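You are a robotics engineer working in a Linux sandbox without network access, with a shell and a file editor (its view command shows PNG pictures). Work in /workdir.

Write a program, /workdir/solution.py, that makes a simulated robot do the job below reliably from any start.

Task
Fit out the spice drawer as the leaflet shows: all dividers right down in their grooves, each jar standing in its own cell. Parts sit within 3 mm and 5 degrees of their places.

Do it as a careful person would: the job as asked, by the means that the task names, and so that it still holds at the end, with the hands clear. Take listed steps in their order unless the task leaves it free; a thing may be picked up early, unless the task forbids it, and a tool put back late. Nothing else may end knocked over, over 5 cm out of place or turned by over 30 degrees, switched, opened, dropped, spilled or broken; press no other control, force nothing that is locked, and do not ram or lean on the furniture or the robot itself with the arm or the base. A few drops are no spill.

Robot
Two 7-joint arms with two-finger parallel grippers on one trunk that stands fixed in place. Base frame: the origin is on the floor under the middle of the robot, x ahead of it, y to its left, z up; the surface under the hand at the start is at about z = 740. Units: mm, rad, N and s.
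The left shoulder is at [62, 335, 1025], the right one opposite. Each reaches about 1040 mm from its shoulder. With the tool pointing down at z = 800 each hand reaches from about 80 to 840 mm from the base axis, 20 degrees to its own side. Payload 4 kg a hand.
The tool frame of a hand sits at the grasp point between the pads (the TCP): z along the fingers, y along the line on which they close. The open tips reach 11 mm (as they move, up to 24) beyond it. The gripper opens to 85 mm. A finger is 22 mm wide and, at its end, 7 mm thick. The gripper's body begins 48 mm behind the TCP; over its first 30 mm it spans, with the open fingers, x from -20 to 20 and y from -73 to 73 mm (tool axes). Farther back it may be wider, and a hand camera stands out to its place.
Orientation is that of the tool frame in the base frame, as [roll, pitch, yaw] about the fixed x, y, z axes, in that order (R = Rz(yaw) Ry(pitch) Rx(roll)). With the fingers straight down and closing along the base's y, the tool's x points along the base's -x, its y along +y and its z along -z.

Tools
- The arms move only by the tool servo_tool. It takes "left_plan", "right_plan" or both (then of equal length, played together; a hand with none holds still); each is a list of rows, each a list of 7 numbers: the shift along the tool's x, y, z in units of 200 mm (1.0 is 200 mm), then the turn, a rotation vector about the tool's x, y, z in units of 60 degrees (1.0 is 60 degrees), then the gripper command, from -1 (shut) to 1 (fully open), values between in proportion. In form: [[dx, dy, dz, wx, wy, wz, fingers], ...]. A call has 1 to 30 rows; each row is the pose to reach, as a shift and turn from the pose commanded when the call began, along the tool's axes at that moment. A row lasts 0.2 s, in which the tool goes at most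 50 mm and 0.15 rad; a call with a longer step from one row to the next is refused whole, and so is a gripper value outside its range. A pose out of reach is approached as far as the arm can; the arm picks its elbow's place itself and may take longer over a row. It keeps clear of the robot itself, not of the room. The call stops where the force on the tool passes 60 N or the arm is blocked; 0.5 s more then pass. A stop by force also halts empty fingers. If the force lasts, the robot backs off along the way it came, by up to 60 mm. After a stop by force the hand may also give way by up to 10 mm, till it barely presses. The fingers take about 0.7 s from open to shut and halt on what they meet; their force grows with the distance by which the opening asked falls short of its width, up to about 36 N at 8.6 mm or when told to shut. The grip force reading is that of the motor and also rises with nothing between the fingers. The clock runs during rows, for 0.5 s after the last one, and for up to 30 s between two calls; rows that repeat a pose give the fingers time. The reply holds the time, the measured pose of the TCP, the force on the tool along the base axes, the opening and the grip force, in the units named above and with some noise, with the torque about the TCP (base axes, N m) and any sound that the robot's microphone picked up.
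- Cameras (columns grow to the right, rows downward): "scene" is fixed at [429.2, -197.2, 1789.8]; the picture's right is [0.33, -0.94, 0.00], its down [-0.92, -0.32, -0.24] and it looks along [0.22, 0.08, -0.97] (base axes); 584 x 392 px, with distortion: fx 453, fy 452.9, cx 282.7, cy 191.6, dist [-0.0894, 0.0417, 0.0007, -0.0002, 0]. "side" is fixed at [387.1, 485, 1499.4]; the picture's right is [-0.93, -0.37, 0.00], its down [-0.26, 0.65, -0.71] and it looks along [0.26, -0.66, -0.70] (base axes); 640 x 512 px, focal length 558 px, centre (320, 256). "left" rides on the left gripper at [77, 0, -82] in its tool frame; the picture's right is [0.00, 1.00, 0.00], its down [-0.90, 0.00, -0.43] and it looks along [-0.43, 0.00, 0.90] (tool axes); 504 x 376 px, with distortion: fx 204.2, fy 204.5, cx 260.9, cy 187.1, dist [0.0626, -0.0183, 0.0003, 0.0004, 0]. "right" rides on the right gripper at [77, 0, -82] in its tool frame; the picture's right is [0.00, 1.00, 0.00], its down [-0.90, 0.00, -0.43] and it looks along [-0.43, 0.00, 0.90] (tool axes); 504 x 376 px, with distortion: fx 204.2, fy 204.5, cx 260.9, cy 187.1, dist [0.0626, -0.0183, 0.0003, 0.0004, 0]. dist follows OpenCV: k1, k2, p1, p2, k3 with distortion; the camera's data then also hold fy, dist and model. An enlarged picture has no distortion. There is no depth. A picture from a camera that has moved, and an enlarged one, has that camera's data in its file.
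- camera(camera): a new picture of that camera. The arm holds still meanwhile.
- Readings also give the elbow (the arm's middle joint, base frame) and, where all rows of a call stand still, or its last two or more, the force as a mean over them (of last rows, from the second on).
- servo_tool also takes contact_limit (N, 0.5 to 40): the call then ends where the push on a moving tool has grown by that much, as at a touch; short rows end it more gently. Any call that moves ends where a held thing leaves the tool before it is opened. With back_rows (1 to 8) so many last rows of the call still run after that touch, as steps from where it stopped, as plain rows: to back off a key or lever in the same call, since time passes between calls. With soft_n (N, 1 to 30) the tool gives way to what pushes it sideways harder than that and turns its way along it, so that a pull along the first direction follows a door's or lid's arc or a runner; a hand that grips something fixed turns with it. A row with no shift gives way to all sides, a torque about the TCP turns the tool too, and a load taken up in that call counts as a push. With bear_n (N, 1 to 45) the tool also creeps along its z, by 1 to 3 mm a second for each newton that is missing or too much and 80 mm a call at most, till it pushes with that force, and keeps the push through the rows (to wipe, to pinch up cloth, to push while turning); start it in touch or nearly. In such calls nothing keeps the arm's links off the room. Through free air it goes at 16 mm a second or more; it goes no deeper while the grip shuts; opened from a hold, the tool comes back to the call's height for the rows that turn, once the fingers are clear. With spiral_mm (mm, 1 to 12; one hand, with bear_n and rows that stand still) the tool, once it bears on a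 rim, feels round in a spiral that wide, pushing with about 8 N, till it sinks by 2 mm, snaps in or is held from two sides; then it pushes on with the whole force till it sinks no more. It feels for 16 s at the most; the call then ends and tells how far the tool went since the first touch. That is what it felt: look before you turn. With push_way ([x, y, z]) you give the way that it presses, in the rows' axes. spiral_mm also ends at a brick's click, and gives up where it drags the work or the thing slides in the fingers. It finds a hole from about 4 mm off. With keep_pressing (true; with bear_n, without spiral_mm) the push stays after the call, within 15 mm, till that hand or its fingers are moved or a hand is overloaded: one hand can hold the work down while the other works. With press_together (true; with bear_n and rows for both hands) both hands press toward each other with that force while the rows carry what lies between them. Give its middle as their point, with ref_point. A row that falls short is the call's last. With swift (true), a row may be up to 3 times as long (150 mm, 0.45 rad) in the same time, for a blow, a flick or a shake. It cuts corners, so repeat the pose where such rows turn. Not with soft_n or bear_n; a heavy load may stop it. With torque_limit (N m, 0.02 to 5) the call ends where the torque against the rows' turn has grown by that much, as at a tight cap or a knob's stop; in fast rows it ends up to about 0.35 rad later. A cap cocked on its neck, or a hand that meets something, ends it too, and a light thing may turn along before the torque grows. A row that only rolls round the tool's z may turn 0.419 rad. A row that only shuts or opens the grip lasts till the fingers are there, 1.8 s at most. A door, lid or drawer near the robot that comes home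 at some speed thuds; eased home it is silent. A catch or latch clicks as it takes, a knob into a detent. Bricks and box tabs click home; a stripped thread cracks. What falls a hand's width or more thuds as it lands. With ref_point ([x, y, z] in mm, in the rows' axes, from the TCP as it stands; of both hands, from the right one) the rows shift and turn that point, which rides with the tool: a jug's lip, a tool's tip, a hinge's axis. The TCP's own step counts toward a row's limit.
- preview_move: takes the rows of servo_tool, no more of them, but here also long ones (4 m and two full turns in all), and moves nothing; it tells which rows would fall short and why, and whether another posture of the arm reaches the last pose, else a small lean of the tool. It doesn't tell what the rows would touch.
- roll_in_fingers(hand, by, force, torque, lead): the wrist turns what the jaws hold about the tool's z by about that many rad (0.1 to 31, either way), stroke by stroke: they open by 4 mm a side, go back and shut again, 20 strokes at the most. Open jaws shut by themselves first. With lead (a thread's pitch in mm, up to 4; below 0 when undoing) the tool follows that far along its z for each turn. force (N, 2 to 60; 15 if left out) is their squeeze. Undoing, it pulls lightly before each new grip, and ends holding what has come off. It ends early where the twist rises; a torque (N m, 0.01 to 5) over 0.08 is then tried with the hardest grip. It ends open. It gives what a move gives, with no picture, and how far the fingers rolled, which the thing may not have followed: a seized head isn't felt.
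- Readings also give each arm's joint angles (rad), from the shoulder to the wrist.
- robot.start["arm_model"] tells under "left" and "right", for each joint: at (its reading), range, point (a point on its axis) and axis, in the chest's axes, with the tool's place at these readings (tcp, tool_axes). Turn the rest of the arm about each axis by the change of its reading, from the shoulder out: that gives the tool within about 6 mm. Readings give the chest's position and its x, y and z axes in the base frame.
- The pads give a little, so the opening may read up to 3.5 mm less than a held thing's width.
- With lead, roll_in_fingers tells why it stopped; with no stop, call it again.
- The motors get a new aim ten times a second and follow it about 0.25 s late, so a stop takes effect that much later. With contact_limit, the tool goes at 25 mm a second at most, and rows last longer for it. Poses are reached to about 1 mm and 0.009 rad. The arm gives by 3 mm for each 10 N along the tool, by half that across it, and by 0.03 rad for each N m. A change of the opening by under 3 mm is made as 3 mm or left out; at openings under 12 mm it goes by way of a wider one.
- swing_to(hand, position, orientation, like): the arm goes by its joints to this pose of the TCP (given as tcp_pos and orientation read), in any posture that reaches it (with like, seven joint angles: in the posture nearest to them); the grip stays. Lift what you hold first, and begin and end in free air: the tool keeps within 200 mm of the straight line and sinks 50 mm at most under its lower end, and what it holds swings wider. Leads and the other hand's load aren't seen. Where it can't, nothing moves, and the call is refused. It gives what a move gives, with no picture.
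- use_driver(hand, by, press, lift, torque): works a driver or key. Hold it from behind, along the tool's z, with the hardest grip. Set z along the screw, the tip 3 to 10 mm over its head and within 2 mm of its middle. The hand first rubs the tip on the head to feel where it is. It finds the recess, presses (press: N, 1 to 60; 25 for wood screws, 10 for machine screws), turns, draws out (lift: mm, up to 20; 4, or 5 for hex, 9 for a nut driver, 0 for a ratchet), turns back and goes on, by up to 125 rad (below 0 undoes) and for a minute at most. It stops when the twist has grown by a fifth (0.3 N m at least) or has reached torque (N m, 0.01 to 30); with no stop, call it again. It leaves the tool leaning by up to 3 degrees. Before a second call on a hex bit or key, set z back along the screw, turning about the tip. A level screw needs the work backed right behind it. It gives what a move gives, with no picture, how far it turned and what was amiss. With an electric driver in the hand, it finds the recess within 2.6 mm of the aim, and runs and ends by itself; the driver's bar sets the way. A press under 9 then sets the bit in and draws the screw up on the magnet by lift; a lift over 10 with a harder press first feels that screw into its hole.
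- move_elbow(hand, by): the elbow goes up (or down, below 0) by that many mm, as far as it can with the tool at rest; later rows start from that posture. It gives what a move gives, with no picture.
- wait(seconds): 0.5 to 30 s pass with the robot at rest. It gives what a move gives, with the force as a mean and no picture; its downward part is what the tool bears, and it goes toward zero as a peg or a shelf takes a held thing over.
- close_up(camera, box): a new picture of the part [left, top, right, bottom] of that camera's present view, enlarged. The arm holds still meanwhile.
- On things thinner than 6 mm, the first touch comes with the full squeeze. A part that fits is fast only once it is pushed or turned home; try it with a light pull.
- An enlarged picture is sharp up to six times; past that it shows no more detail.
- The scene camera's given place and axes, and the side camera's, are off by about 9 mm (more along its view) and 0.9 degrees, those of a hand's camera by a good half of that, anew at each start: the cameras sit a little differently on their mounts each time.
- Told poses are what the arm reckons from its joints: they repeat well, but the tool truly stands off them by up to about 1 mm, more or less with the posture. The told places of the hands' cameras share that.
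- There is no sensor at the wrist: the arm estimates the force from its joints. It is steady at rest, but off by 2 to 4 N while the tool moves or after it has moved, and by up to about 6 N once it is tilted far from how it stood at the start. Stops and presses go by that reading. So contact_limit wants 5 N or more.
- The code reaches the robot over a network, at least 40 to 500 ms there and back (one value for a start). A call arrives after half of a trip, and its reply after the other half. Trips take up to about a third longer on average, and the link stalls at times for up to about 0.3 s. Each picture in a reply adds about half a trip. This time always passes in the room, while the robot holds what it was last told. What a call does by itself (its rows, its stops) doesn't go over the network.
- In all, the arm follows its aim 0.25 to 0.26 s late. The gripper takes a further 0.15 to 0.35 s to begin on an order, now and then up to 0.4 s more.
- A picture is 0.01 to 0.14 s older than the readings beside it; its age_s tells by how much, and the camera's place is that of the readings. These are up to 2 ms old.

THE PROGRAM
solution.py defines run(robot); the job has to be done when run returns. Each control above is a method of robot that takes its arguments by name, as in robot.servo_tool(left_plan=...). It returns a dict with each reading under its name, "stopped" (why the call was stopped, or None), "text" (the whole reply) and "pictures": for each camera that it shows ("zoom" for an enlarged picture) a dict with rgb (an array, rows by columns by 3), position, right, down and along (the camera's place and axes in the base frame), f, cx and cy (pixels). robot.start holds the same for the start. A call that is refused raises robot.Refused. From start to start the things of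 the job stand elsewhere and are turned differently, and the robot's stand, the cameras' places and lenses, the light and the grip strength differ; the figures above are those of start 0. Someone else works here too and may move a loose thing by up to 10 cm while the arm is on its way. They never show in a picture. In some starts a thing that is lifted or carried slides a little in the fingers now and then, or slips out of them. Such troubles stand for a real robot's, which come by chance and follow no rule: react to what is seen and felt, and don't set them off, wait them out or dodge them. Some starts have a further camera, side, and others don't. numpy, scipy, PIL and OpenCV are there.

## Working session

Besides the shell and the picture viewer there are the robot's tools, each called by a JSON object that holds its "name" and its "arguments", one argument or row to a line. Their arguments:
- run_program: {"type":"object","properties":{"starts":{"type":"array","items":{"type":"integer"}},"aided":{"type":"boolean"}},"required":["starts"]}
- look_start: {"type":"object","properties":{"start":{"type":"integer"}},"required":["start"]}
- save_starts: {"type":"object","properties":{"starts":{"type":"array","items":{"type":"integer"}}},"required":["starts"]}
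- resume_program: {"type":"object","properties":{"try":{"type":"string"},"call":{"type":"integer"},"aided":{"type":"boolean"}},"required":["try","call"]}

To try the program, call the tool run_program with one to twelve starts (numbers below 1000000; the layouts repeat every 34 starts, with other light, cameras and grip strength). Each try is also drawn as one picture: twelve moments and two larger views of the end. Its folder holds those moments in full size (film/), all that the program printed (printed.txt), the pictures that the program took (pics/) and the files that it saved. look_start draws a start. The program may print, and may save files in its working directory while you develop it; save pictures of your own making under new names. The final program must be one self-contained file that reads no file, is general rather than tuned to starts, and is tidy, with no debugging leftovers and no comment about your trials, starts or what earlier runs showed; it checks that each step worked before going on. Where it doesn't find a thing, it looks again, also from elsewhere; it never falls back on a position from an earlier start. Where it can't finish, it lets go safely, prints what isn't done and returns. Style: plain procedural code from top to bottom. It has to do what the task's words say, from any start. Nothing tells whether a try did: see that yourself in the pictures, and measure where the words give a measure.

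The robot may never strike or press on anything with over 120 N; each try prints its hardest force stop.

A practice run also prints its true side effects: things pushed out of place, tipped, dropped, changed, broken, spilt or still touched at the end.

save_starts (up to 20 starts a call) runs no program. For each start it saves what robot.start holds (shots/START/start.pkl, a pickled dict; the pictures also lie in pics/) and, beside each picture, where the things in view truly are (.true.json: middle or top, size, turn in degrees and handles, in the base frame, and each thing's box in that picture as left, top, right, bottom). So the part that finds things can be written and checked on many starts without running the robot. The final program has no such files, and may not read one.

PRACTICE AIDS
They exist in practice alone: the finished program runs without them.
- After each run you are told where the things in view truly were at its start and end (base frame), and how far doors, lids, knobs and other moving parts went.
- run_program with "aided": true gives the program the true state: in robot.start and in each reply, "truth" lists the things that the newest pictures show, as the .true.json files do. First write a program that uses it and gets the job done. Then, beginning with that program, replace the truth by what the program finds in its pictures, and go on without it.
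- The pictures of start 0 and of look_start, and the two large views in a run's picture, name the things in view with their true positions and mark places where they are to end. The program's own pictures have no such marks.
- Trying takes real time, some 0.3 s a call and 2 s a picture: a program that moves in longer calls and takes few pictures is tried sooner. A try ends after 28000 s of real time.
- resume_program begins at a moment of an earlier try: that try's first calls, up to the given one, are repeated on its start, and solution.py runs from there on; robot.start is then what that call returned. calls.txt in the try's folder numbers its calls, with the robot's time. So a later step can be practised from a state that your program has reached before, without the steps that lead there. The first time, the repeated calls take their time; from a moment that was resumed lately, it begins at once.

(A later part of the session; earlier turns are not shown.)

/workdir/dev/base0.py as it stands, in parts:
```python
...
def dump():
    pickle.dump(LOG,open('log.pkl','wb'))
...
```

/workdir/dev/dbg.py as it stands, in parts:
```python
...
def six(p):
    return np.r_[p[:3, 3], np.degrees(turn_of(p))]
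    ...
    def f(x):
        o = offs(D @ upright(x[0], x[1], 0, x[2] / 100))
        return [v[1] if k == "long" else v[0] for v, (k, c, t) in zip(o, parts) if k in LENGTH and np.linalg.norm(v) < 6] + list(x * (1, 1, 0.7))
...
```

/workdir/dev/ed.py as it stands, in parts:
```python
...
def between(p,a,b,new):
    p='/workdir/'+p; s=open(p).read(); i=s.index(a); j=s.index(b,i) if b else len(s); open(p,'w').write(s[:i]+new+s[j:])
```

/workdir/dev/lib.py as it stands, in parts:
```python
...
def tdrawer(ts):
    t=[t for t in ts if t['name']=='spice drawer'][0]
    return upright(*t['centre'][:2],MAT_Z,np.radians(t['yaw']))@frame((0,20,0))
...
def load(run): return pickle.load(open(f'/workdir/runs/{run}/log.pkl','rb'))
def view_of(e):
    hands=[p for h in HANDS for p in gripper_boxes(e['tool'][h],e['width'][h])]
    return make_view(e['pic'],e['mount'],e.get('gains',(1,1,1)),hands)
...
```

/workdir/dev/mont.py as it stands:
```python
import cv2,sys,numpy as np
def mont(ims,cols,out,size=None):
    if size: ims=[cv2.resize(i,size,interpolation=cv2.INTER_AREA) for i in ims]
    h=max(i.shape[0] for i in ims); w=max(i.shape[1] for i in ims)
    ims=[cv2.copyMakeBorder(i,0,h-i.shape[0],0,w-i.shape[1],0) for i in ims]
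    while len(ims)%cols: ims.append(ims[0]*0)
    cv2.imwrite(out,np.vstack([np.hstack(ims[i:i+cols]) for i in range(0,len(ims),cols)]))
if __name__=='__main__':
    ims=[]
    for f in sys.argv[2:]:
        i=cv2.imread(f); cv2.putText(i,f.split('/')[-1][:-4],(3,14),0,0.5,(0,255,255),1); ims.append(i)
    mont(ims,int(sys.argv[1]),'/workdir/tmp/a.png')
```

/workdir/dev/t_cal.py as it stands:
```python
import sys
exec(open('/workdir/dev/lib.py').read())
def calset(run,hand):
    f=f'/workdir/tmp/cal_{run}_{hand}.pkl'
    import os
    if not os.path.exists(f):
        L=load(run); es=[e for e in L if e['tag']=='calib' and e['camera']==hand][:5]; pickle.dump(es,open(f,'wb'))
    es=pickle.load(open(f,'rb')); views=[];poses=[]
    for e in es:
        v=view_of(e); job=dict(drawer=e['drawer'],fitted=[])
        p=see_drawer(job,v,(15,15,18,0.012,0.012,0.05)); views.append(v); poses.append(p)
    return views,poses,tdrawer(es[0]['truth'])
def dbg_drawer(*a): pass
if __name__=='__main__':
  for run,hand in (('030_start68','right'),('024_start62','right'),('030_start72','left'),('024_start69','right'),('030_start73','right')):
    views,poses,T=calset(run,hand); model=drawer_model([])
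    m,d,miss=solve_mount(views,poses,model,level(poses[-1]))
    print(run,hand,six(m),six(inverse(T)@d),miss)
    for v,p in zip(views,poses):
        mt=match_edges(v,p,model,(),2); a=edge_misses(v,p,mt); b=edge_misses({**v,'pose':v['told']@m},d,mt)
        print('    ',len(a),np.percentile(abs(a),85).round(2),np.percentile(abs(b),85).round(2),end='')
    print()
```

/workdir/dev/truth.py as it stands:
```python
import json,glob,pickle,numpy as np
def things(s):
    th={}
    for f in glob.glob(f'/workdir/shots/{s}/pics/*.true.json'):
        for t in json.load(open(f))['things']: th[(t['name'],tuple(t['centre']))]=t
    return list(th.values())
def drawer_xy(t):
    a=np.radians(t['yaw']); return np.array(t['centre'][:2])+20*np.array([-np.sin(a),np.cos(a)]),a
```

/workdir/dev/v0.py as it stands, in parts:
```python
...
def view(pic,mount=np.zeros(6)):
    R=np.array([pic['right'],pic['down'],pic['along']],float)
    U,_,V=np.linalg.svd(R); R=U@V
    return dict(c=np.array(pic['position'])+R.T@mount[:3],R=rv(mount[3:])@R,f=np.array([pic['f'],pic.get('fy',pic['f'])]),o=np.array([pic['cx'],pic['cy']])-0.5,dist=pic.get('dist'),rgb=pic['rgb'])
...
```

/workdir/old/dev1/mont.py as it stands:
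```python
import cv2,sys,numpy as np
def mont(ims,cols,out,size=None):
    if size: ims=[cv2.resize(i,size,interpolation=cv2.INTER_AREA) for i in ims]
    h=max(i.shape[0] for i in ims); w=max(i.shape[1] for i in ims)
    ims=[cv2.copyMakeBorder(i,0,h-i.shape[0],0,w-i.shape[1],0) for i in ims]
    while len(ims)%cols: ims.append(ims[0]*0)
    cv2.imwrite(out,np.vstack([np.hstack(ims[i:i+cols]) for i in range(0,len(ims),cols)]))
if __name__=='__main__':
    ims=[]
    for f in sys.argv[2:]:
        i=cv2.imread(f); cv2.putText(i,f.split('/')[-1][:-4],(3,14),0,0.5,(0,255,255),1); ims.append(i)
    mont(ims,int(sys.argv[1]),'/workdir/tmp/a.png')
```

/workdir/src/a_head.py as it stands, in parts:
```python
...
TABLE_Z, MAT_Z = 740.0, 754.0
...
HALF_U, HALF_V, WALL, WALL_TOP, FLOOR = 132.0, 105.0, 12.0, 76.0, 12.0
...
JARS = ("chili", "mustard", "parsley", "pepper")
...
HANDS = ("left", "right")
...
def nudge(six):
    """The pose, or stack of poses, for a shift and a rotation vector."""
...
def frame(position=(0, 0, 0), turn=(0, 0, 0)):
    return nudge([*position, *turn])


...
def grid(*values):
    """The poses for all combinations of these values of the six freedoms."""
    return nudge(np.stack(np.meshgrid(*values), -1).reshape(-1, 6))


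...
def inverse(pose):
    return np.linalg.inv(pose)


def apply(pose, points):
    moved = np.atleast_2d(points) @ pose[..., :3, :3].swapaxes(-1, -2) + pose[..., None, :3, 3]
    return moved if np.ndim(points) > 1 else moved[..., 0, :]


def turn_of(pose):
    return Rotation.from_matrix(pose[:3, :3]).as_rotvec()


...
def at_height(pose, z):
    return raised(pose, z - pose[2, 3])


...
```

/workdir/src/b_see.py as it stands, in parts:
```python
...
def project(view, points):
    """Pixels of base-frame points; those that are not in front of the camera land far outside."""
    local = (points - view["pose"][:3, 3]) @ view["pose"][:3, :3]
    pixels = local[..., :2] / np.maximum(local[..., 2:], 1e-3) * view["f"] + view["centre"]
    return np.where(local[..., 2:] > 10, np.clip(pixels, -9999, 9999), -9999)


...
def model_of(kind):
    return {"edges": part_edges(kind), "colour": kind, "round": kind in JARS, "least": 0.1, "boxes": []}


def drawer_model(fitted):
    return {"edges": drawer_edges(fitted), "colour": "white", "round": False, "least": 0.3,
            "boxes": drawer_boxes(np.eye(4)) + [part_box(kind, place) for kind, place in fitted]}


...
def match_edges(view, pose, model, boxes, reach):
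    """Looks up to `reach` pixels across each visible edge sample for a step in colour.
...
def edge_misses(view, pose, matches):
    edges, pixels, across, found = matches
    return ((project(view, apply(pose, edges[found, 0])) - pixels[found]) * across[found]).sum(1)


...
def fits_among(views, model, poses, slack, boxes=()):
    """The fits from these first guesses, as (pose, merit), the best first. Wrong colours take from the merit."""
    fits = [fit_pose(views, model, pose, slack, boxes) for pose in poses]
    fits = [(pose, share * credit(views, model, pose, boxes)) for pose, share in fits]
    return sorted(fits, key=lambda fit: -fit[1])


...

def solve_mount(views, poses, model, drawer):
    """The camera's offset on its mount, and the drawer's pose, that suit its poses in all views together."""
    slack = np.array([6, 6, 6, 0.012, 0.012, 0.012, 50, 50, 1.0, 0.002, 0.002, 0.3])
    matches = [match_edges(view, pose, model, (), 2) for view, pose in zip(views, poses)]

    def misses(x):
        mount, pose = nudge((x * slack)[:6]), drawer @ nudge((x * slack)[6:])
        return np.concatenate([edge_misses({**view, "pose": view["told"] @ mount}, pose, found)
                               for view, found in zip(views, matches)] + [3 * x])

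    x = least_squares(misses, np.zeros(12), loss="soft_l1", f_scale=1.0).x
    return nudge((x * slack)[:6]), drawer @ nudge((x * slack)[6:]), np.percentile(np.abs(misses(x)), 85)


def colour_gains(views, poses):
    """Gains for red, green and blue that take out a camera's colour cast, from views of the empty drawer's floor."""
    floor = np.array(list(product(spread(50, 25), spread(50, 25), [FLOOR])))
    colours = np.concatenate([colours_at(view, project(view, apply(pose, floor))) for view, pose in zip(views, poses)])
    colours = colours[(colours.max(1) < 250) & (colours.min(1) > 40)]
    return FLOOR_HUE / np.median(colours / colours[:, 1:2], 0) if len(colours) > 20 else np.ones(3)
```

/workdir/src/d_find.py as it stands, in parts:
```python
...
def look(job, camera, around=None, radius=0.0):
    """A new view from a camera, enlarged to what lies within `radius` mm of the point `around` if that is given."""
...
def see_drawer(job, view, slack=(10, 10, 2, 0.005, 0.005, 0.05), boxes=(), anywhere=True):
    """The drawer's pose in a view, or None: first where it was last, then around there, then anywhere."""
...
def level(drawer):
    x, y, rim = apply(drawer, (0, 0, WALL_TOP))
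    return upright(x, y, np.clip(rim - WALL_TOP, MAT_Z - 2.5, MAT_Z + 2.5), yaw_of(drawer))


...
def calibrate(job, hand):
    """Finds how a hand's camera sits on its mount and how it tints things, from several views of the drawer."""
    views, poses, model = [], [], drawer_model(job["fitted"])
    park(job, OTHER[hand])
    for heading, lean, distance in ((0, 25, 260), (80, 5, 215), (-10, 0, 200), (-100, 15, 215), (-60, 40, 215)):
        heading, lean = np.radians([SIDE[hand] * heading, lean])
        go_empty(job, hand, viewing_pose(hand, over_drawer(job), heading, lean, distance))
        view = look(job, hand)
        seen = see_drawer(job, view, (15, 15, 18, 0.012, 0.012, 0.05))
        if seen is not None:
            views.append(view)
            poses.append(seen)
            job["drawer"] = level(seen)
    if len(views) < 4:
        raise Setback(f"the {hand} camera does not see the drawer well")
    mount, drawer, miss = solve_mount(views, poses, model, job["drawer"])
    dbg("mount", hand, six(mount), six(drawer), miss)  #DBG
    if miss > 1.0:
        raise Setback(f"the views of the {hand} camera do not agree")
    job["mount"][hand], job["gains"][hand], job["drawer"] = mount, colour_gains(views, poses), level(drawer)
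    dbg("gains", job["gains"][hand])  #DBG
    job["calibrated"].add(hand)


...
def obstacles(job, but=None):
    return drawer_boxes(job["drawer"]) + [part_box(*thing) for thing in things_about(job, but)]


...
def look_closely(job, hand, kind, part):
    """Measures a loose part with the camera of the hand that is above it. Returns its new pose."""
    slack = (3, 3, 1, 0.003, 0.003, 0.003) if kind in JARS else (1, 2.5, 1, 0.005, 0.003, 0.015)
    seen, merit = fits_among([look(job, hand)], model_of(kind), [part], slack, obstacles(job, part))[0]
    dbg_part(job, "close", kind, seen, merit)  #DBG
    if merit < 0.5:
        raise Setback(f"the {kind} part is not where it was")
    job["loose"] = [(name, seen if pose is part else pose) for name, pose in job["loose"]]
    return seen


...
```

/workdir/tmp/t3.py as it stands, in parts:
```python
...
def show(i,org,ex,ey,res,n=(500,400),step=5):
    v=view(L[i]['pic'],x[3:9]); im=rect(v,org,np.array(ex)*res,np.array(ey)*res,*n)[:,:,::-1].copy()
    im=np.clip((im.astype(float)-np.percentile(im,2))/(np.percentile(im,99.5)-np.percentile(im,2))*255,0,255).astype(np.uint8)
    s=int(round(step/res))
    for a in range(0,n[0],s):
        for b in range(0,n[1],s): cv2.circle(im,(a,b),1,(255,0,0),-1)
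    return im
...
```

```bash
cd /workdir && cat > dev/t_cal2.py <<'EOF'
__name__='x'
exec(open('/workdir/dev/t_cal.py').read())
for run,hand in (('030_start68','right'),('024_start62','right'),('030_start72','left'),('024_start69','right'),('030_start73','right')):
    views,poses,T=calset(run,hand); model=drawer_model([]); drawer=level(poses[-1])
    matches=[match_edges(view,pose,model,(),2) for view,pose in zip(views,poses)]
    print(run,hand,'f',views[0]['f'],views[0]['centre'])
    for name,extra in (('base',(0,0,0,0,0)),('f',(0.02,0,0,0,0)),('f+c',(0.02,5,5,0,0)),('scale',(0,0,0,0.02,0)),('perview',(0,0,0,0,1))):
        slack=np.array([6,6,6,0.012,0.012,0.012,50,50,1.0,0.002,0.002,0.3,*extra[:4]]+[0.7*extra[4]]*3+[0.002*extra[4]]*3+([0.7*extra[4]]*3+[0.002*extra[4]]*3)*4)
        use=slack>0
        def parts(y):
            x=np.zeros(len(slack)); x[use]=y; p=x*slack
            mount,pose=nudge(p[:6]),drawer@nudge(p[6:12])@np.diag([1+p[15]]*3+[1])
            return p,[edge_misses({**v,'pose':v['told']@nudge(p[16+6*i:22+6*i])@mount,'f':v['f']*(1+p[12]),'centre':v['centre']+p[13:15]},pose,m) for i,(v,m) in enumerate(zip(views,matches))]
        r=least_squares(lambda y:np.concatenate(parts(y)[1]+[3*y]),np.zeros(use.sum()),loss='soft_l1')
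        p,ms=parts(r.x)
        print('  ',name,r.nfev,round(r.cost),six(nudge(p[:6])),six(inverse(T)@drawer@nudge(p[6:12])),np.round(p[12:16]*(100,1,1,100),2),[np.percentile(abs(m),85).round(2).item() for m in ms])
        if name=='perview': print(np.round(p[16:].reshape(5,6)*(1,1,1,1000,1000,1000),1).tolist())
EOF
OMP_NUM_THREADS=1 python3 dev/t_cal2.py
```

```text
030_start68 right f [204.2 204.5] [260.4 186.6]
   base 13 381 [ 1.23  0.38 10.59  0.17  0.21 -0.94] [-2.79  0.05 -0.95 -0.3   0.18  1.49] [0. 0. 0. 0.] [1.04, 1.06, 0.41, 0.53, 1.16]
   f 15 381 [ 1.23  0.39 10.62  0.17  0.21 -0.94] [-2.79  0.05 -0.95 -0.3   0.18  1.49] [-0.02  0.    0.    0.  ] [1.04, 1.05, 0.41, 0.52, 1.16]
   f+c 20 341 [ 2.97  1.41 10.17  0.07  0.32 -1.34] [-2.65 -0.06 -0.84 -0.45  0.05  1.85] [0.11 1.76 1.45 0.  ] [0.85, 0.93, 0.46, 0.6, 1.04]
   scale 15 372 [ 1.29  0.96  7.44  0.2   0.2  -0.88] [-2.8   0.03 -2.28 -0.3   0.21  1.42] [0.   0.   0.   1.59] [0.96, 1.06, 0.45, 0.52, 1.11]
   perview 15 119 [ 0.84  0.67  8.32  0.17  0.16 -0.11] [-2.79  0.01  1.59 -0.19  0.16  0.67] [0. 0. 0. 0.] [0.36, 0.34, 0.31, 0.28, 0.34]
[[-0.4, -0.2, 0.2, 0.3, -0.7, -1.2], [0.1, -0.1, 0.9, -0.3, 0.1, 0.0], [0.0, 0.6, 0.1, -0.2, -0.0, 0.1], [-0.1, 0.6, -0.6, -0.3, 0.0, 0.5], [0.9, -0.8, -1.4, 1.1, 0.7, 0.0]]
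024_start62 right f [204.2 204.5] [260.4 186.6]
   base 15 333 [-4.82 -1.35  1.85 -0.43  0.05  0.2 ] [-2.56 -1.64 -1.31  0.07  0.34  0.01] [0. 0. 0. 0.] [0.79, 0.91, 0.48, 0.77, 0.91]
   f 15 328 [-4.7  -1.51  0.84 -0.45  0.03  0.19] [-2.54 -1.64 -1.52  0.09  0.37  0.02] [0.58 0.   0.   0.  ] [0.74, 0.91, 0.53, 0.77, 0.91]
   f+c 12 300 [-3.32 -1.59  1.34 -0.38  0.15 -0.03] [-2.55 -1.68 -1.49  0.03  0.44  0.22] [ 0.39  1.63 -0.38  0.  ] [0.66, 0.9, 0.53, 0.75, 0.87]
   scale 15 332 [-4.81 -1.22  0.97 -0.42  0.05  0.19] [-2.53 -1.64 -1.75  0.08  0.34  0.02] [0.   0.   0.   0.45] [0.78, 0.91, 0.5, 0.78, 0.9]
   perview 16 135 [-4.93 -0.16  1.42 -0.15  0.06  0.16] [-2.45 -1.76 -0.33 -0.05  0.07  0.07] [0. 0. 0. 0.] [0.37, 0.44, 0.32, 0.36, 0.31]
[[-0.2, 0.2, 0.4, -0.9, -0.2, -0.4], [0.0, -0.3, 0.3, 0.2, 0.1, 0.3], [-0.0, -0.0, 0.1, -0.4, -0.0, -0.2], [0.1, 0.9, -0.6, 0.1, 0.2, 1.1], [0.0, -0.4, -1.4, 1.0, -0.1, -0.2]]
030_start72 left f [204.2 204.5] [260.4 186.6]
   base 14 474 [ 3.97 -9.27  7.83 -0.27  0.03  0.45] [ 0.16 -0.86 -1.43  0.12 -0.04 -0.45] [0. 0. 0. 0.] [1.01, 6.08, 0.45, 0.45, 0.63]
   f 14 471 [ 3.89 -9.28  6.36 -0.27  0.05  0.47] [ 0.16 -0.84 -1.51  0.12 -0.05 -0.47] [0.72 0.   0.   0.  ] [0.95, 5.94, 0.42, 0.46, 0.64]
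   f+c 16 449 [ 5.83 -8.96  4.88 -0.29  0.25  0.35] [ 0.26 -0.7  -1.69  0.35 -0.01 -0.33] [1.45 2.51 0.3  0.  ] [0.99, 4.5, 0.43, 0.57, 0.67]
   scale 15 434 [  3.39 -10.13   7.4   -0.39   0.17   0.53] [-0.56 -1.14 -3.95  0.28 -0.08 -0.51] [0. 0. 0. 1.] [0.67, 5.02, 0.59, 0.5, 0.69]
   perview 19 181 [ 4.6  -8.43  5.   -0.22 -0.15  0.38] [ 0.51 -1.05  1.65  0.01 -0.06 -0.38] [0. 0. 0. 0.] [0.34, 0.73, 0.3, 0.3, 0.33]
[[-0.2, -0.1, 0.5, 0.2, -0.7, -0.2], [0.1, 0.1, -6.7, -7.5, 4.4, 2.0], [-0.1, 0.6, 0.0, -0.4, -0.5, 0.2], [0.1, -0.0, -0.0, 0.3, 0.1, 0.1], [0.0, -1.1, 0.0, 1.0, 0.1, -1.5]]
024_start69 right f [204.2 204.5] [260.4 186.6]
   base 9 193 [ 0.78 -0.44 -6.   -0.34  0.1  -0.34] [-0.59  0.26  1.39  0.07  0.27  0.09] [0. 0. 0. 0.] [0.66, 0.51, 0.33, 0.41, 0.87]
   f 9 193 [ 0.8  -0.48 -6.17 -0.35  0.1  -0.35] [-0.59  0.25  1.34  0.06  0.26  0.09] [0.1 0.  0.  0. ] [0.66, 0.51, 0.34, 0.42, 0.86]
   f+c 9 189 [ 0.35 -0.35 -6.31 -0.37  0.05 -0.22] [-0.53  0.24  1.38  0.05  0.29 -0.03] [ 0.14 -0.54  0.22  0.  ] [0.63, 0.53, 0.37, 0.38, 0.83]
   scale 9 190 [ 0.9  -0.28 -7.23 -0.33  0.09 -0.39] [-0.62  0.39  0.94  0.07  0.28  0.12] [0.   0.   0.   0.58] [0.64, 0.52, 0.36, 0.39, 0.87]
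   perview 9 105 [ 0.85 -1.27 -3.74 -0.43  0.06 -0.16] [-0.54  0.21 -1.07  0.01  0.19 -0.09] [0. 0. 0. 0.] [0.37, 0.35, 0.3, 0.31, 0.32]
[[0.3, 0.1, 0.0, -0.1, 0.8, 0.7], [0.0, 0.0, -0.4, 0.3, -0.3, 0.4], [-0.1, -0.4, -0.2, 0.2, 0.0, -0.5], [0.1, -0.2, 0.1, 0.1, 0.1, -0.3], [-0.3, 0.8, 0.9, -1.1, -0.3, -0.2]]
030_start73 right f [204.2 204.5] [260.4 186.6]
   base 14 53 [ 3.19 -0.02 -1.28 -0.49 -0.34 -0.  ] [ 0.87  0.79 -0.4   0.02 -0.03  0.26] [0. 0. 0. 0.] [0.25, 0.23, 0.21, 0.2, 0.2]
   f 15 53 [ 3.19 -0.02 -1.31 -0.49 -0.34 -0.  ] [ 0.87  0.79 -0.41  0.02 -0.04  0.27] [0.01 0.   0.   0.  ] [0.24, 0.23, 0.21, 0.2, 0.2]
   f+c 17 53 [ 3.2   0.03 -1.36 -0.49 -0.34 -0.  ] [ 0.87  0.79 -0.41  0.02 -0.04  0.26] [0.03 0.01 0.08 0.  ] [0.24, 0.23, 0.21, 0.19, 0.19]
   scale 20 53 [ 3.21  0.06 -1.76 -0.48 -0.34  0.  ] [ 0.87  0.79 -0.58  0.01 -0.03  0.26] [0.   0.   0.   0.23] [0.22, 0.23, 0.22, 0.19, 0.2]
   perview 13 50 [ 3.16 -0.03 -0.82 -0.47 -0.33 -0.08] [ 0.77  0.79 -0.86  0.02 -0.03  0.34] [0. 0. 0. 0.] [0.23, 0.21, 0.18, 0.18, 0.19]
[[-0.0, 0.0, 0.1, -0.2, -0.1, 0.1], [0.0, 0.0, -0.1, -0.2, 0.1, 0.1], [0.0, -0.2, 0.0, 0.1, -0.0, -0.2], [0.0, -0.0, 0.1, 0.2, 0.0, -0.1], [-0.0, 0.1, -0.1, -0.1, -0.0, 0.0]]
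```

```bash
cd /workdir && cat > dev/t_cal3.py <<'EOF'
import sys,os
exec(open('/workdir/dev/lib.py').read())
def dbg_drawer(*a): pass
def one(run):
    try: L=load(run)
    except Exception: return None
    out={'run':run}
    for hand in HANDS:
        es=[e for e in L if e['tag']=='calib' and e['camera']==hand][:5]
        if len(es)<5 or not es[0].get('truth') or not np.allclose(es[0]['mount'],np.eye(4)): return None
        vs=[]
        for e in es:
            v=view_of(e); p=see_drawer(dict(drawer=e['drawer'],fitted=[]),v,(15,15,18,0.012,0.012,0.05))
            if p is None: continue
            m=match_edges(v,p,drawer_model([]),(),2)
            vs.append(({k:v[k] for k in ('told','pose','f','centre')},p,m,e['tool'][hand]))
        out[hand]=vs; out['T']=tdrawer(es[0]['truth'])
    return out
runs=[r for r in sorted(os.listdir('/workdir/runs')) if r[:3] in ('016','018','020','021','024','025','030')]
from multiprocessing import Pool
with Pool(2) as P: R=[r for r in P.map(one,runs,1) if r]
pickle.dump(R,open('/workdir/tmp/calall.pkl','wb')); print(len(runs),len(R))
EOF
time OMP_NUM_THREADS=1 python3 dev/t_cal3.py
```

```text
48 48
real	1m48.886s
user	3m14.306s
sys	0m14.931s
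```

```bash
cd /workdir && cat > dev/t_cal4.py <<'EOF'
exec(open('/workdir/dev/lib.py').read())
R=pickle.load(open('/workdir/tmp/calall.pkl','rb'))
CORN=np.array(list(product((-140,140),(-115,115),[WALL_TOP])))
def solve(sets,mode,sig=1.0,pv=(0.5,0.001),ms=(4,4,6,0.006,0.006,0.006),ds=(50,50,0.5,0.0005,0.0005,0.3)):
    drawer=level(sets[0][-1][1]); drawer[2,3]=MAT_Z; n=len(sets); items=[(i,it) for i,s in enumerate(sets) for it in s]
    slack=np.r_[ds,np.tile(ms,n)]
    if mode=='pv': slack=np.r_[slack,np.tile([pv[0]]*3+[pv[1]]*3,len(items))]
    def res(x):
        P=nudge((x*slack).reshape(-1,6)); D=drawer@P[0]; out=[]
        for k,(i,(v,p,m,tool)) in enumerate(items):
            if mode=='pv':
                w={**v,'pose':tool@P[1+n+k]@inverse(tool)@v['told']@P[1+i]}; out.append(edge_misses(w,D,m)[::4]/sig)
            elif mode=='edge': out.append(edge_misses({**v,'pose':v['told']@P[1+i]},D,m)[::4]/sig)
            elif mode=='corner':
                out.append((project({**v,'pose':v['told']@P[1+i]},apply(D,CORN))-project(v,apply(p,CORN))).ravel()/sig)
            elif mode=='pose':
                e=inverse(v['told']@P[1+i]@inverse(v['told'])@p@frame((0,0,WALL_TOP)))@D@frame((0,0,WALL_TOP)); out.append(np.r_[e[:3,3]/pv[0],turn_of(e)/pv[1]])
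        return np.concatenate(out+[x])
    r=least_squares(res,np.zeros(len(slack)),loss='soft_l1',f_scale=1.5)
    P=nudge((r.x*slack).reshape(-1,6)); return drawer@P[0],P[1:1+n]
def rep(name,f):
    E=np.array([six(inverse(f(r['left']))@f(r['right'])) for r in R])[:,[0,1,2,5]]
    print(name,'L-R rms',np.sqrt((E**2).mean(0)),'max',abs(E).max(0),flush=True)
if __name__=='__main__':
    rep('old',lambda s:solve([s],'edge',0.5,ms=(2,2,2,.004,.004,.004),ds=(17,17,.33,.0007,.0007,.1))[0])
    for sig in (0.5,1,2): rep(f'corner {sig}',lambda s:solve([s],'corner',sig)[0])
    for pv in ((0.5,0.001),(0.5,0.002),(1,0.001)): rep(f'pose {pv}',lambda s:solve([s],'pose',pv=pv)[0])
    for pv in ((0.5,0.001),(0.7,0.0005)): rep(f'pv {pv}',lambda s:solve([s],'pv',0.5,pv)[0])
EOF
time OMP_NUM_THREADS=1 timeout 570 python3 dev/t_cal4.py
```

```text
old L-R rms [0.95 1.   1.36 0.45] max [2.7  2.36 2.76 2.22]
corner 0.5 L-R rms [0.96 1.01 0.97 0.29] max [2.82 2.26 1.83 1.45]
corner 1 L-R rms [0.98 1.04 0.33 0.31] max [2.94 2.33 0.62 1.15]
corner 2 L-R rms [1.01 1.04 0.1  0.39] max [2.98 2.41 0.19 0.91]
pose (0.5, 0.001) L-R rms [0.93 1.02 0.29 0.27] max [2.65 2.36 0.59 0.69]
pose (0.5, 0.002) L-R rms [0.9  0.99 0.29 0.27] max [2.55 2.24 0.58 0.65]
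pose (1, 0.001) L-R rms [0.94 1.03 0.09 0.28] max [2.71 2.43 0.19 0.68]
pv (0.5, 0.001) L-R rms [0.91 1.   0.26 0.3 ] max [2.56 2.26 0.48 0.71]
pv (0.7, 0.0005) L-R rms [0.94 1.02 0.15 0.3 ] max [2.64 2.34 0.29 0.67]
real	1m15.264s
user	1m14.976s
sys	0m0.188s
```

```bash
cd /workdir && cat > tmp/e7.py <<'EOF'
import sys; sys.path.insert(0,'dev'); from ed import *
between('src/b_see.py','def solve_mount','def colour_gains','''def solve_mount(views, poses, drawer):
    """The camera's offset on its mount, and the drawer's pose, that suit its poses in all views together.

    Also returns how far the views then disagree, in units of the arm's own inaccuracy.
    """
    slack = np.array([[4, 4, 6, 0.006, 0.006, 0.006], [50, 50, 0.5, 0.0005, 0.0005, 0.3]])
    drawer, rim = at_height(drawer, MAT_Z), frame((0, 0, WALL_TOP))

    def misses(x):
        mount, shift = nudge(x.reshape(2, 6) * slack)
        seen = [view["told"] @ mount @ inverse(view["pose"]) @ pose @ rim for view, pose in zip(views, poses)]
        errors = inverse(np.array(seen)) @ drawer @ shift @ rim
        return np.concatenate([np.r_[error[:3, 3] / 0.6, turn_of(error) / 0.0015] for error in errors] + [x])

    x = least_squares(misses, np.zeros(12), loss="soft_l1", f_scale=1.5).x
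    mount, shift = nudge(x.reshape(2, 6) * slack)
    return mount, drawer @ shift, np.percentile(np.abs(misses(x)), 80)


''')
sub('src/d_find.py','views, poses, model = [], [], drawer_model(job["fitted"])','views, poses = [], []')
sub('src/d_find.py','solve_mount(views, poses, model, job["drawer"])','solve_mount(views, poses, job["drawer"])')
sub('src/d_find.py','if miss > 1.0:','if miss > 3:')
sub('src/d_find.py','''    seen, merit = fits_among([look(job, hand)], model_of(kind), [part], slack, obstacles(job, part))[0]
''','''    guesses = part @ grid((0, -4, 4) if kind in JARS else 0, (0, -4, 4), 0, 0, 0, 0)
    seen, merit = fits_among([look(job, hand)], model_of(kind), guesses, slack, obstacles(job, part))[0]
''')
EOF
python3 tmp/e7.py; cat > dev/t_cal5.py <<'EOF'
exec(open('/workdir/dev/lib.py').read())
R=pickle.load(open('/workdir/tmp/calall.pkl','rb'))
M=[];E=[]
for r in R:
    o=[solve_mount([i[0] for i in r[h]],[i[1] for i in r[h]],level(r[h][-1][1])) for h in HANDS]
    M+=[x[2] for x in o]; E.append(six(inverse(o[0][1])@o[1][1]))
print(np.percentile(M,[10,50,90,100]),np.sqrt((np.array(E)**2).mean(0)),abs(np.array(E)).max(0))
EOF
python3 dev/t_cal5.py; grep -vE "^ *$" runs/030_start67/printed.txt | sed 's/, /,/g' | awk '/TROUBLE 1008/{f=1} f' | grep -vE "pic.*survey|  not |misfit|found.*tilt 0|drawer " | awk '/^==/{g=1} /^TROU/{g=0; print} g||/found|CHANG|missing/' | sed -E 's/ q \[[^]]*\]//' | cut -c1-175 | head -60
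```

```text
[0.45 0.69 0.98 1.6 ] [0.92 1.   0.21 0.04 0.04 0.27] [2.59 2.31 0.4  0.1  0.17 0.66]
TROUBLE 1008.3 held short
  found short [512.4,165.4,799.3,8.8,-5.9,-86.4] 0.76 true [296.1,162.8,58.3] tilt 13
missing []
== short left cost 51.03 tips [-21.0,0.0,-24.0] hlc [-91.0,23.0,10.0]
   mv r 1297.1 [399.6,-479.5,1106.4] hlc [61,49,0] err [2.0,-1.3,-0.5] [4,3,-8] F [-1.0,-1.2,0.2] w 84.8   
   mv l 1300.2 [533.5,-122.0,960.1] hlc [0,23,0] err [-3.7,-0.2,-2.5] [5,-5,2] F [3.4,-4.7,1.0] w 85.1   
   pic 130 left pick short
   mv r 1305.3 [402.1,-621.5,1048.6] hlc [-17,6,0] err [2.1,-1.5,-1.4] [4,0,-7] F [0.3,0.9,-1.1] w 84.8   
   mv l 1309.2 [490.4,196.4,905.9] hlc [-91,23,10] err [-2.3,0.3,-0.8] [-3,0,3] F [1.2,-4.7,-1.3] w 85.1   
   pic 131 left pick short
  close short [512.9,166.0,799.8,8.8,-5.9,-86.2] 0.86 true [297.1,161.5,58.0] tilt 13
   mv l 1311.6 [490.6,196.1,905.4] hlc [-91,23,10] err [-2.1,0.0,-1.3] [-3,0,3] F [1.0,-4.3,-0.9] w 17.3   
   mv l 1314.4 [499.3,197.0,851.4] hlc [-91,23,10] err [-2.9,-0.1,-1.5] [-5,0,5] F [0.5,-1.6,0.0] w 17.3 15  
   mv l 1315.4 [502.8,197.8,853.2] hlc [-91,23,10] err [0.6,0.7,0.3] [-2,-3,-2] F [1.4,-1.5,0.3] w 17.3 15  
   mv l 1316.3 [502.1,197.0,853.3] hlc [-91,23,10] err [-0.1,-0.1,0.4] [0,-3,-2] F [1.6,-1.4,0.1] w 17.3 15  
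   pic 132 left pick short
  close short [513.5,165.4,800.3,8.8,-5.9,-86.7] 0.66 true [295.2,163.1,57.3] tilt 13
   mv l 1319.6 [511.7,196.5,799.2] hlc [-91,23,10] err [-0.3,-0.6,-0.1] [2,-2,2] F [1.6,0.7,0.2] w 17.3 10  
   mv l 1321.5 [512.0,197.2,799.2] hlc [-91,23,10] err [-0.0,0.1,-0.1] [2,-2,0] F [2.1,0.0,-0.7] w 0.0   
Setback: the fingers have missed the part.
TROUBLE 1321.5 pick short
missing ['short']
== short right cost 37.48 tips [31.0,0.0,-30.0] hlc [3.0,15.0,0.0]
   mv l 2005.6 [357.9,208.7,1106.2] hlc [-54,49,0] err [0.6,-1.3,0.6] [2,0,-1] F [3.0,-3.0,-2.6] w 85.1   
   mv r 2007.5 [535.2,-120.1,959.7] hlc [0,23,0] err [-1.5,0.5,-1.6] [1,-6,-2] F [0.0,0.0,0.2] w 84.8   
   pic 176 right pick short
   mv r 2011.4 [741.5,-354.0,911.8] hlc [3,15,0] err [-0.4,0.8,-1.8] [-1,-3,-1] F [-0.3,1.1,0.3] w 84.8   
   pic 177 right pick short
  close short [716.8,-355.9,812.5,0.1,0.3,3.0] 1.0 true [0.4,0.9,-2.5] tilt 0
   mv r 2014.0 [741.3,-353.7,911.9] hlc [3,15,0] err [-0.6,1.1,-1.7] [-1,-3,-1] F [-0.5,1.0,0.2] w 16.6   
   mv r 2016.9 [740.3,-353.6,858.6] hlc [3,14,0] err [-1.1,1.2,-2.2] [-3,-4,-1] F [0.7,0.4,1.0] w 16.6 15  
   mv r 2017.8 [741.6,-355.5,861.3] hlc [3,15,0] err [0.2,-0.7,0.5] [-2,-2,1] F [0.7,1.3,0.9] w 16.6 15  
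   mv r 2018.7 [741.6,-353.9,861.0] hlc [3,15,0] err [0.2,0.9,0.2] [4,-1,1] F [-0.6,1.5,0.5] w 16.6 15  
   mv r 2019.7 [741.2,-355.5,861.3] hlc [3,15,0] err [-0.2,-0.7,0.5] [4,1,1] F [-0.4,1.7,0.4] w 16.6 15  
   pic 178 right pick short
  close short [716.1,-355.9,812.8,0.1,0.3,3.0] 0.98 true [1.1,0.8,-2.8] tilt 0
   mv r 2022.9 [741.2,-354.7,805.5] hlc [3,15,0] err [0.4,-0.1,-0.6] [-4,5,0] F [1.6,-0.5,0.5] w 16.6 10  
   mv r 2024.8 [741.2,-354.6,805.5] hlc [3,15,0] err [0.4,-0.0,-0.6] [-1,3,0] F [1.6,-0.4,0.4] w 6.1   
   mv r 2026.2 [740.6,-354.4,831.1] hlc [3,15,0] err [-0.2,0.2,-0.0] [-1,5,0] F [0.5,0.1,-1.5] w 6.1   
   mv r 2030.5 [679.5,-91.5,930.3] hlc [93,15,0] err [-0.0,0.5,-2.2] [-4,-4,1] F [0.3,-0.1,0.7] w 6.1   
   !CHANGED short divider [681.0,-121.0,835.0] yaw 94.0 tilt 12 [785.0,885.0] from [686.0,-122.0,848.0]
   !INHAND short divider [0.7,-0.2,2.4] tilt 11
   !INHAND short divider [0.7,-0.2,2.4] tilt 11
   pic 179 right held short
   !INHAND short divider [0.7,-0.2,2.4] tilt 11
   pic 180 left held short
  held short change [4.8,-0.0,3.0,-0.3,10.9,-0.0] 0.49 0.9 true [1.3,-0.0,-0.9] tilt 11
   mv r 2034.8 [679.8,-93.4,908.1] hlc [93,24,0] err [0.1,2.2,21.3] [-1,-30,0] F [-0.1,1.3,3.0] w 6.1 15 stopped in row 5 (right hand): the force on the tool changed by as muc
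   !INHAND short divider [1.8,0.0,4.1] tilt 12
Setback: the right hand did not get through its move (stopped in row 5 (right hand): the force on the tool changed by as much as was asked; the commanded pose now lies on the 
TROUBLE 2034.8 held short
missing ['short']
== short right cost 37.45 tips [31.0,0.0,-30.0] hlc [3.0,15.0,-0.0]
   mv l 2763.9 [360.2,210.8,1107.7] hlc [-54,49,0] err [-0.1,0.0,0.5] [1,0,-3] F [2.1,-2.3,-1.7] w 85.1   
   mv r 2767.0 [741.9,-356.0,913.5] hlc [3,15,0] err [0.7,-0.5,0.1] [8,0,-1] F [0.0,-0.4,-0.2] w 84.8   
   pic 227 right pick short
  close short [715.5,-357.0,811.9,-0.1,0.4,2.9] 1.0 true [0.7,1.1,-1.9] tilt 0
   mv r 2769.5 [741.7,-355.8,914.1] hlc [3,15,0] err [0.5,-0.3,0.7] [6,1,-1] F [-0.2,0.3,-0.4] w 16.6   
   mv r 2772.3 [740.5,-355.6,860.8] hlc [3,15,0] err [0.3,0.1,0.6] [6,3,-2] F [0.7,-0.5,0.7] w 16.6 15  
   pic 228 right pick short
```

```bash
cd /workdir && grep -vE "^ *$|^   mv" runs/030_start67/printed.txt | sed 's/, /,/g' | awk '/TROUBLE 1008/{f=1} /^==/{if(f)exit} f' | grep -vE "found.*tilt 0|misfit|drawer " | cut -c1-110 | tr '\n' ';' | sed 's/   pic//g; s/ survey;/,/g' | tr ';' '\n'; python3 - <<'EOF'
exec(open('/workdir/dev/lib.py').read())
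L=load('030_start67')
es=[(i,e) for i,e in enumerate(L) if 1008<e['time']<1297 and e['tag']=='survey']
print([t for t in es[8][1]['truth'] if 'short' in t['name'] and t['tilt']])
pickle.dump(es,open('/workdir/tmp/es67.pkl','wb'))
ims=[cv2.resize(np.clip(view_of(e)['image'],0,255).astype(np.uint8)[:,:,::-1],(504,376)) for i,e in es[8:14]]
cv2.imwrite('/workdir/tmp/show.png',np.vstack([np.hstack(ims[:3]),np.hstack(ims[3:6])]))
EOF
```

```text
TROUBLE 1008.3 held short
 108 scene find
 109 right calib
 110 left, 111 left, 112 left,     not short [862.9,25.2,811.2,0.5,0.3,93.3] 0.55 true [-136.7,185.4,63.5] tilt 13
 113 right, 114 right, 115 right, 116 right, 117 left, 118 right, 119 right, 120 right,     not short [695.4,-174.1,880.6,-12.9,4.9,-86.5] 0.59 true [-55.1,-0.3,-0.8] tilt 13
     not short [849.5,34.6,811.4,-7.5,-11.4,94.3] 0.53 true [-140.9,163.7,105.1] tilt 13
     not short [695.4,-174.2,880.6,-12.9,4.9,-86.5] 0.59 true [-55.3,-0.3,-0.8] tilt 13
 121 right, 122 right, 123 right,     not short [691.4,-106.4,874.4,17.9,-25.5,-83.1] 0.66 true [12.4,-18.6,6.4] tilt 13
 124 left, 125 left, 126 left,     not short [852.0,-35.3,812.4,-9.6,-9.9,92.3] 0.63 true [-79.0,158.4,99.0] tilt 13
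 127 left, 128 left, 129 left,  found short [512.4,165.4,799.3,8.8,-5.9,-86.4] 0.76 true [296.1,162.8,58.3] tilt 13
missing []
[{'name': 'short divider', 'centre': [686.0, -122.0, 848.0], 'size': [216.0, 6.0, 56.0], 'yaw': 94.0, 'tilt': 13, 'foot_top_z': [812.0, 885.0]}]
```

View /workdir/tmp/show.png

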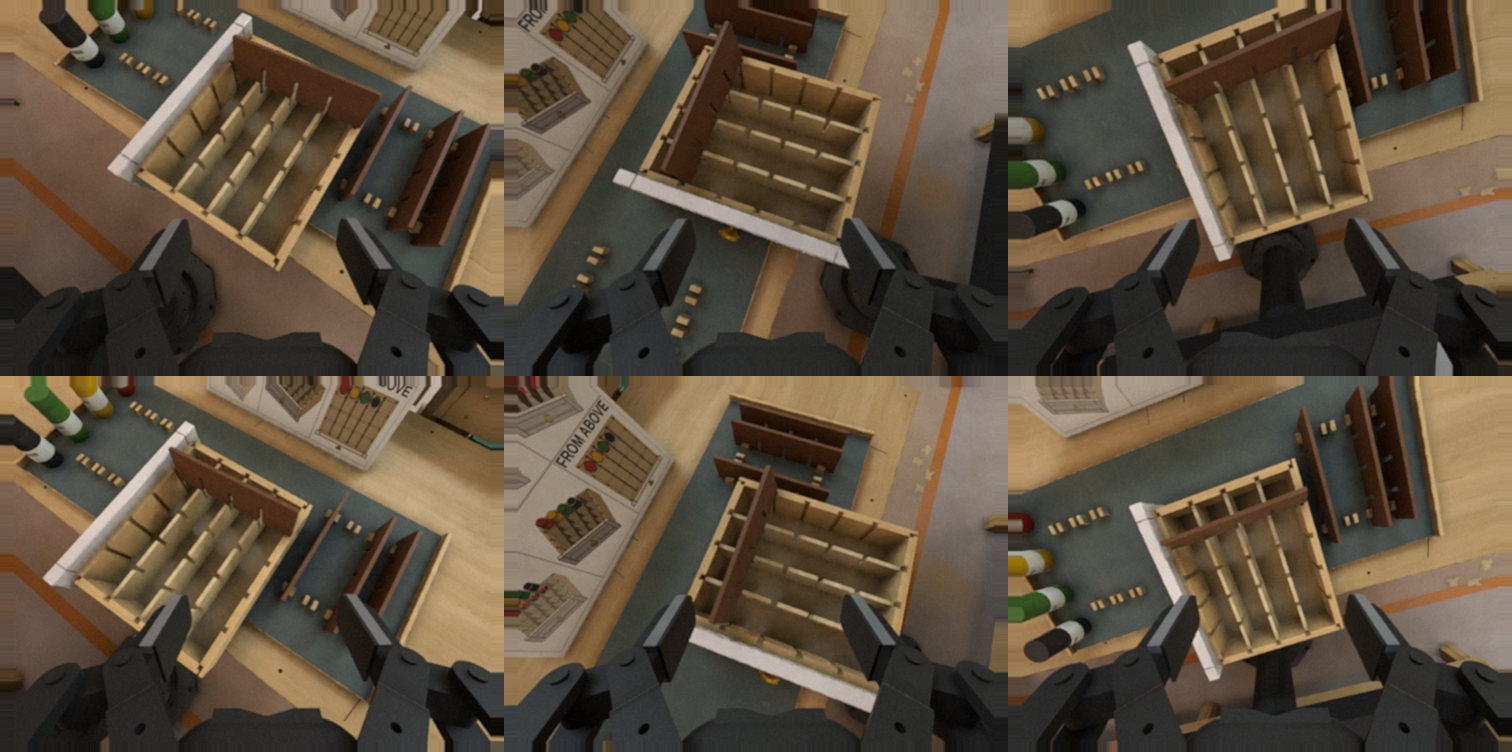

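```bash
cd /workdir && grep -vE "^ *$|^   mv" runs/030_start72/printed.txt | sed 's/, /,/g' | awk '/TROUBLE 562/{f=1} /TROUBLE 756/{exit} f' | grep -vE "found.*tilt 0|misfit" | cut -c1-130; python3 - <<'EOF'
exec(open('/workdir/dev/lib.py').read())
L=load('030_start72')
es=[(i,e) for i,e in enumerate(L) if 562<e['time']<662 and e['tag']=='survey']
ims=[cv2.resize(np.clip(view_of(e)['image'],0,255).astype(np.uint8)[:,:,::-1],(504,376)) for i,e in (es[0],es[-2],es[-1])]
cv2.imwrite('/workdir/tmp/show.png',np.hstack(ims))
EOF
```

```text
TROUBLE 562.0 held long
   pic 57 scene find
  drawer 0.7 vs last [6.2,-34.1,-2.0,-0.4,-0.5,-0.5] vs true [6.2,-35.4,-3.4,-0.4,-0.5,-0.8]
   pic 58 right calib
  drawer 0.78 vs last [-4.2,33.5,2.2,-0.1,-0.3,0.2] vs true [1.8,-1.4,-0.3,-0.1,-0.3,-0.6]
   pic 59 left survey
   pic 60 left survey
   pic 61 left survey
     not long [571.6,87.1,808.6,0.4,2.2,92.6] 0.52 true [21.9,-164.3,6.6] tilt 0
   pic 62 right survey
   pic 63 right survey
   pic 64 right survey
   pic 65 right survey
  drawer 0.78 vs last [-0.0,0.1,-0.3,-0.1,-0.3,0.0] vs true [1.4,-1.2,-0.6,-0.1,-0.3,-0.5]
   pic 66 left survey
  drawer 0.6 vs last [-0.7,1.9,-1.8,0.1,-0.2,0.1] vs true [0.3,0.9,-2.4,0.1,-0.2,-0.4]
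Setback: the other hand does not see the drawer where it should be.
TROUBLE 661.8 survey
   pic 67 scene find
  drawer 0.7 vs last [5.4,-34.2,-2.7,-0.3,-0.4,-0.2] vs true [6.2,-35.3,-3.3,-0.3,-0.4,-0.8]
   pic 68 left calib
  drawer 0.78 vs last [-6.0,33.5,1.7,0.0,0.3,0.5] vs true [0.0,-1.3,-0.8,0.0,0.3,-0.3]
   pic 69 left survey
   pic 70 left survey
   pic 71 left survey
     not long [572.6,89.5,805.1,-3.1,2.3,-87.5] 0.48 true [-19.6,163.5,15.0] tilt 0
   pic 72 right survey
   pic 73 right survey
   pic 74 right survey
   pic 75 left survey
  drawer 0.82 vs last [-0.2,0.3,-1.0,0.1,0.2,-0.1] vs true [0.2,-1.1,-1.8,0.1,0.2,-0.3]
   pic 76 right survey
  drawer 0.64 vs last [-1.0,-1.7,0.3,0.2,0.1,-0.2] vs true [-0.6,-3.0,-1.5,0.2,0.1,-0.5]
Setback: the other hand does not see the drawer where it should be.
```

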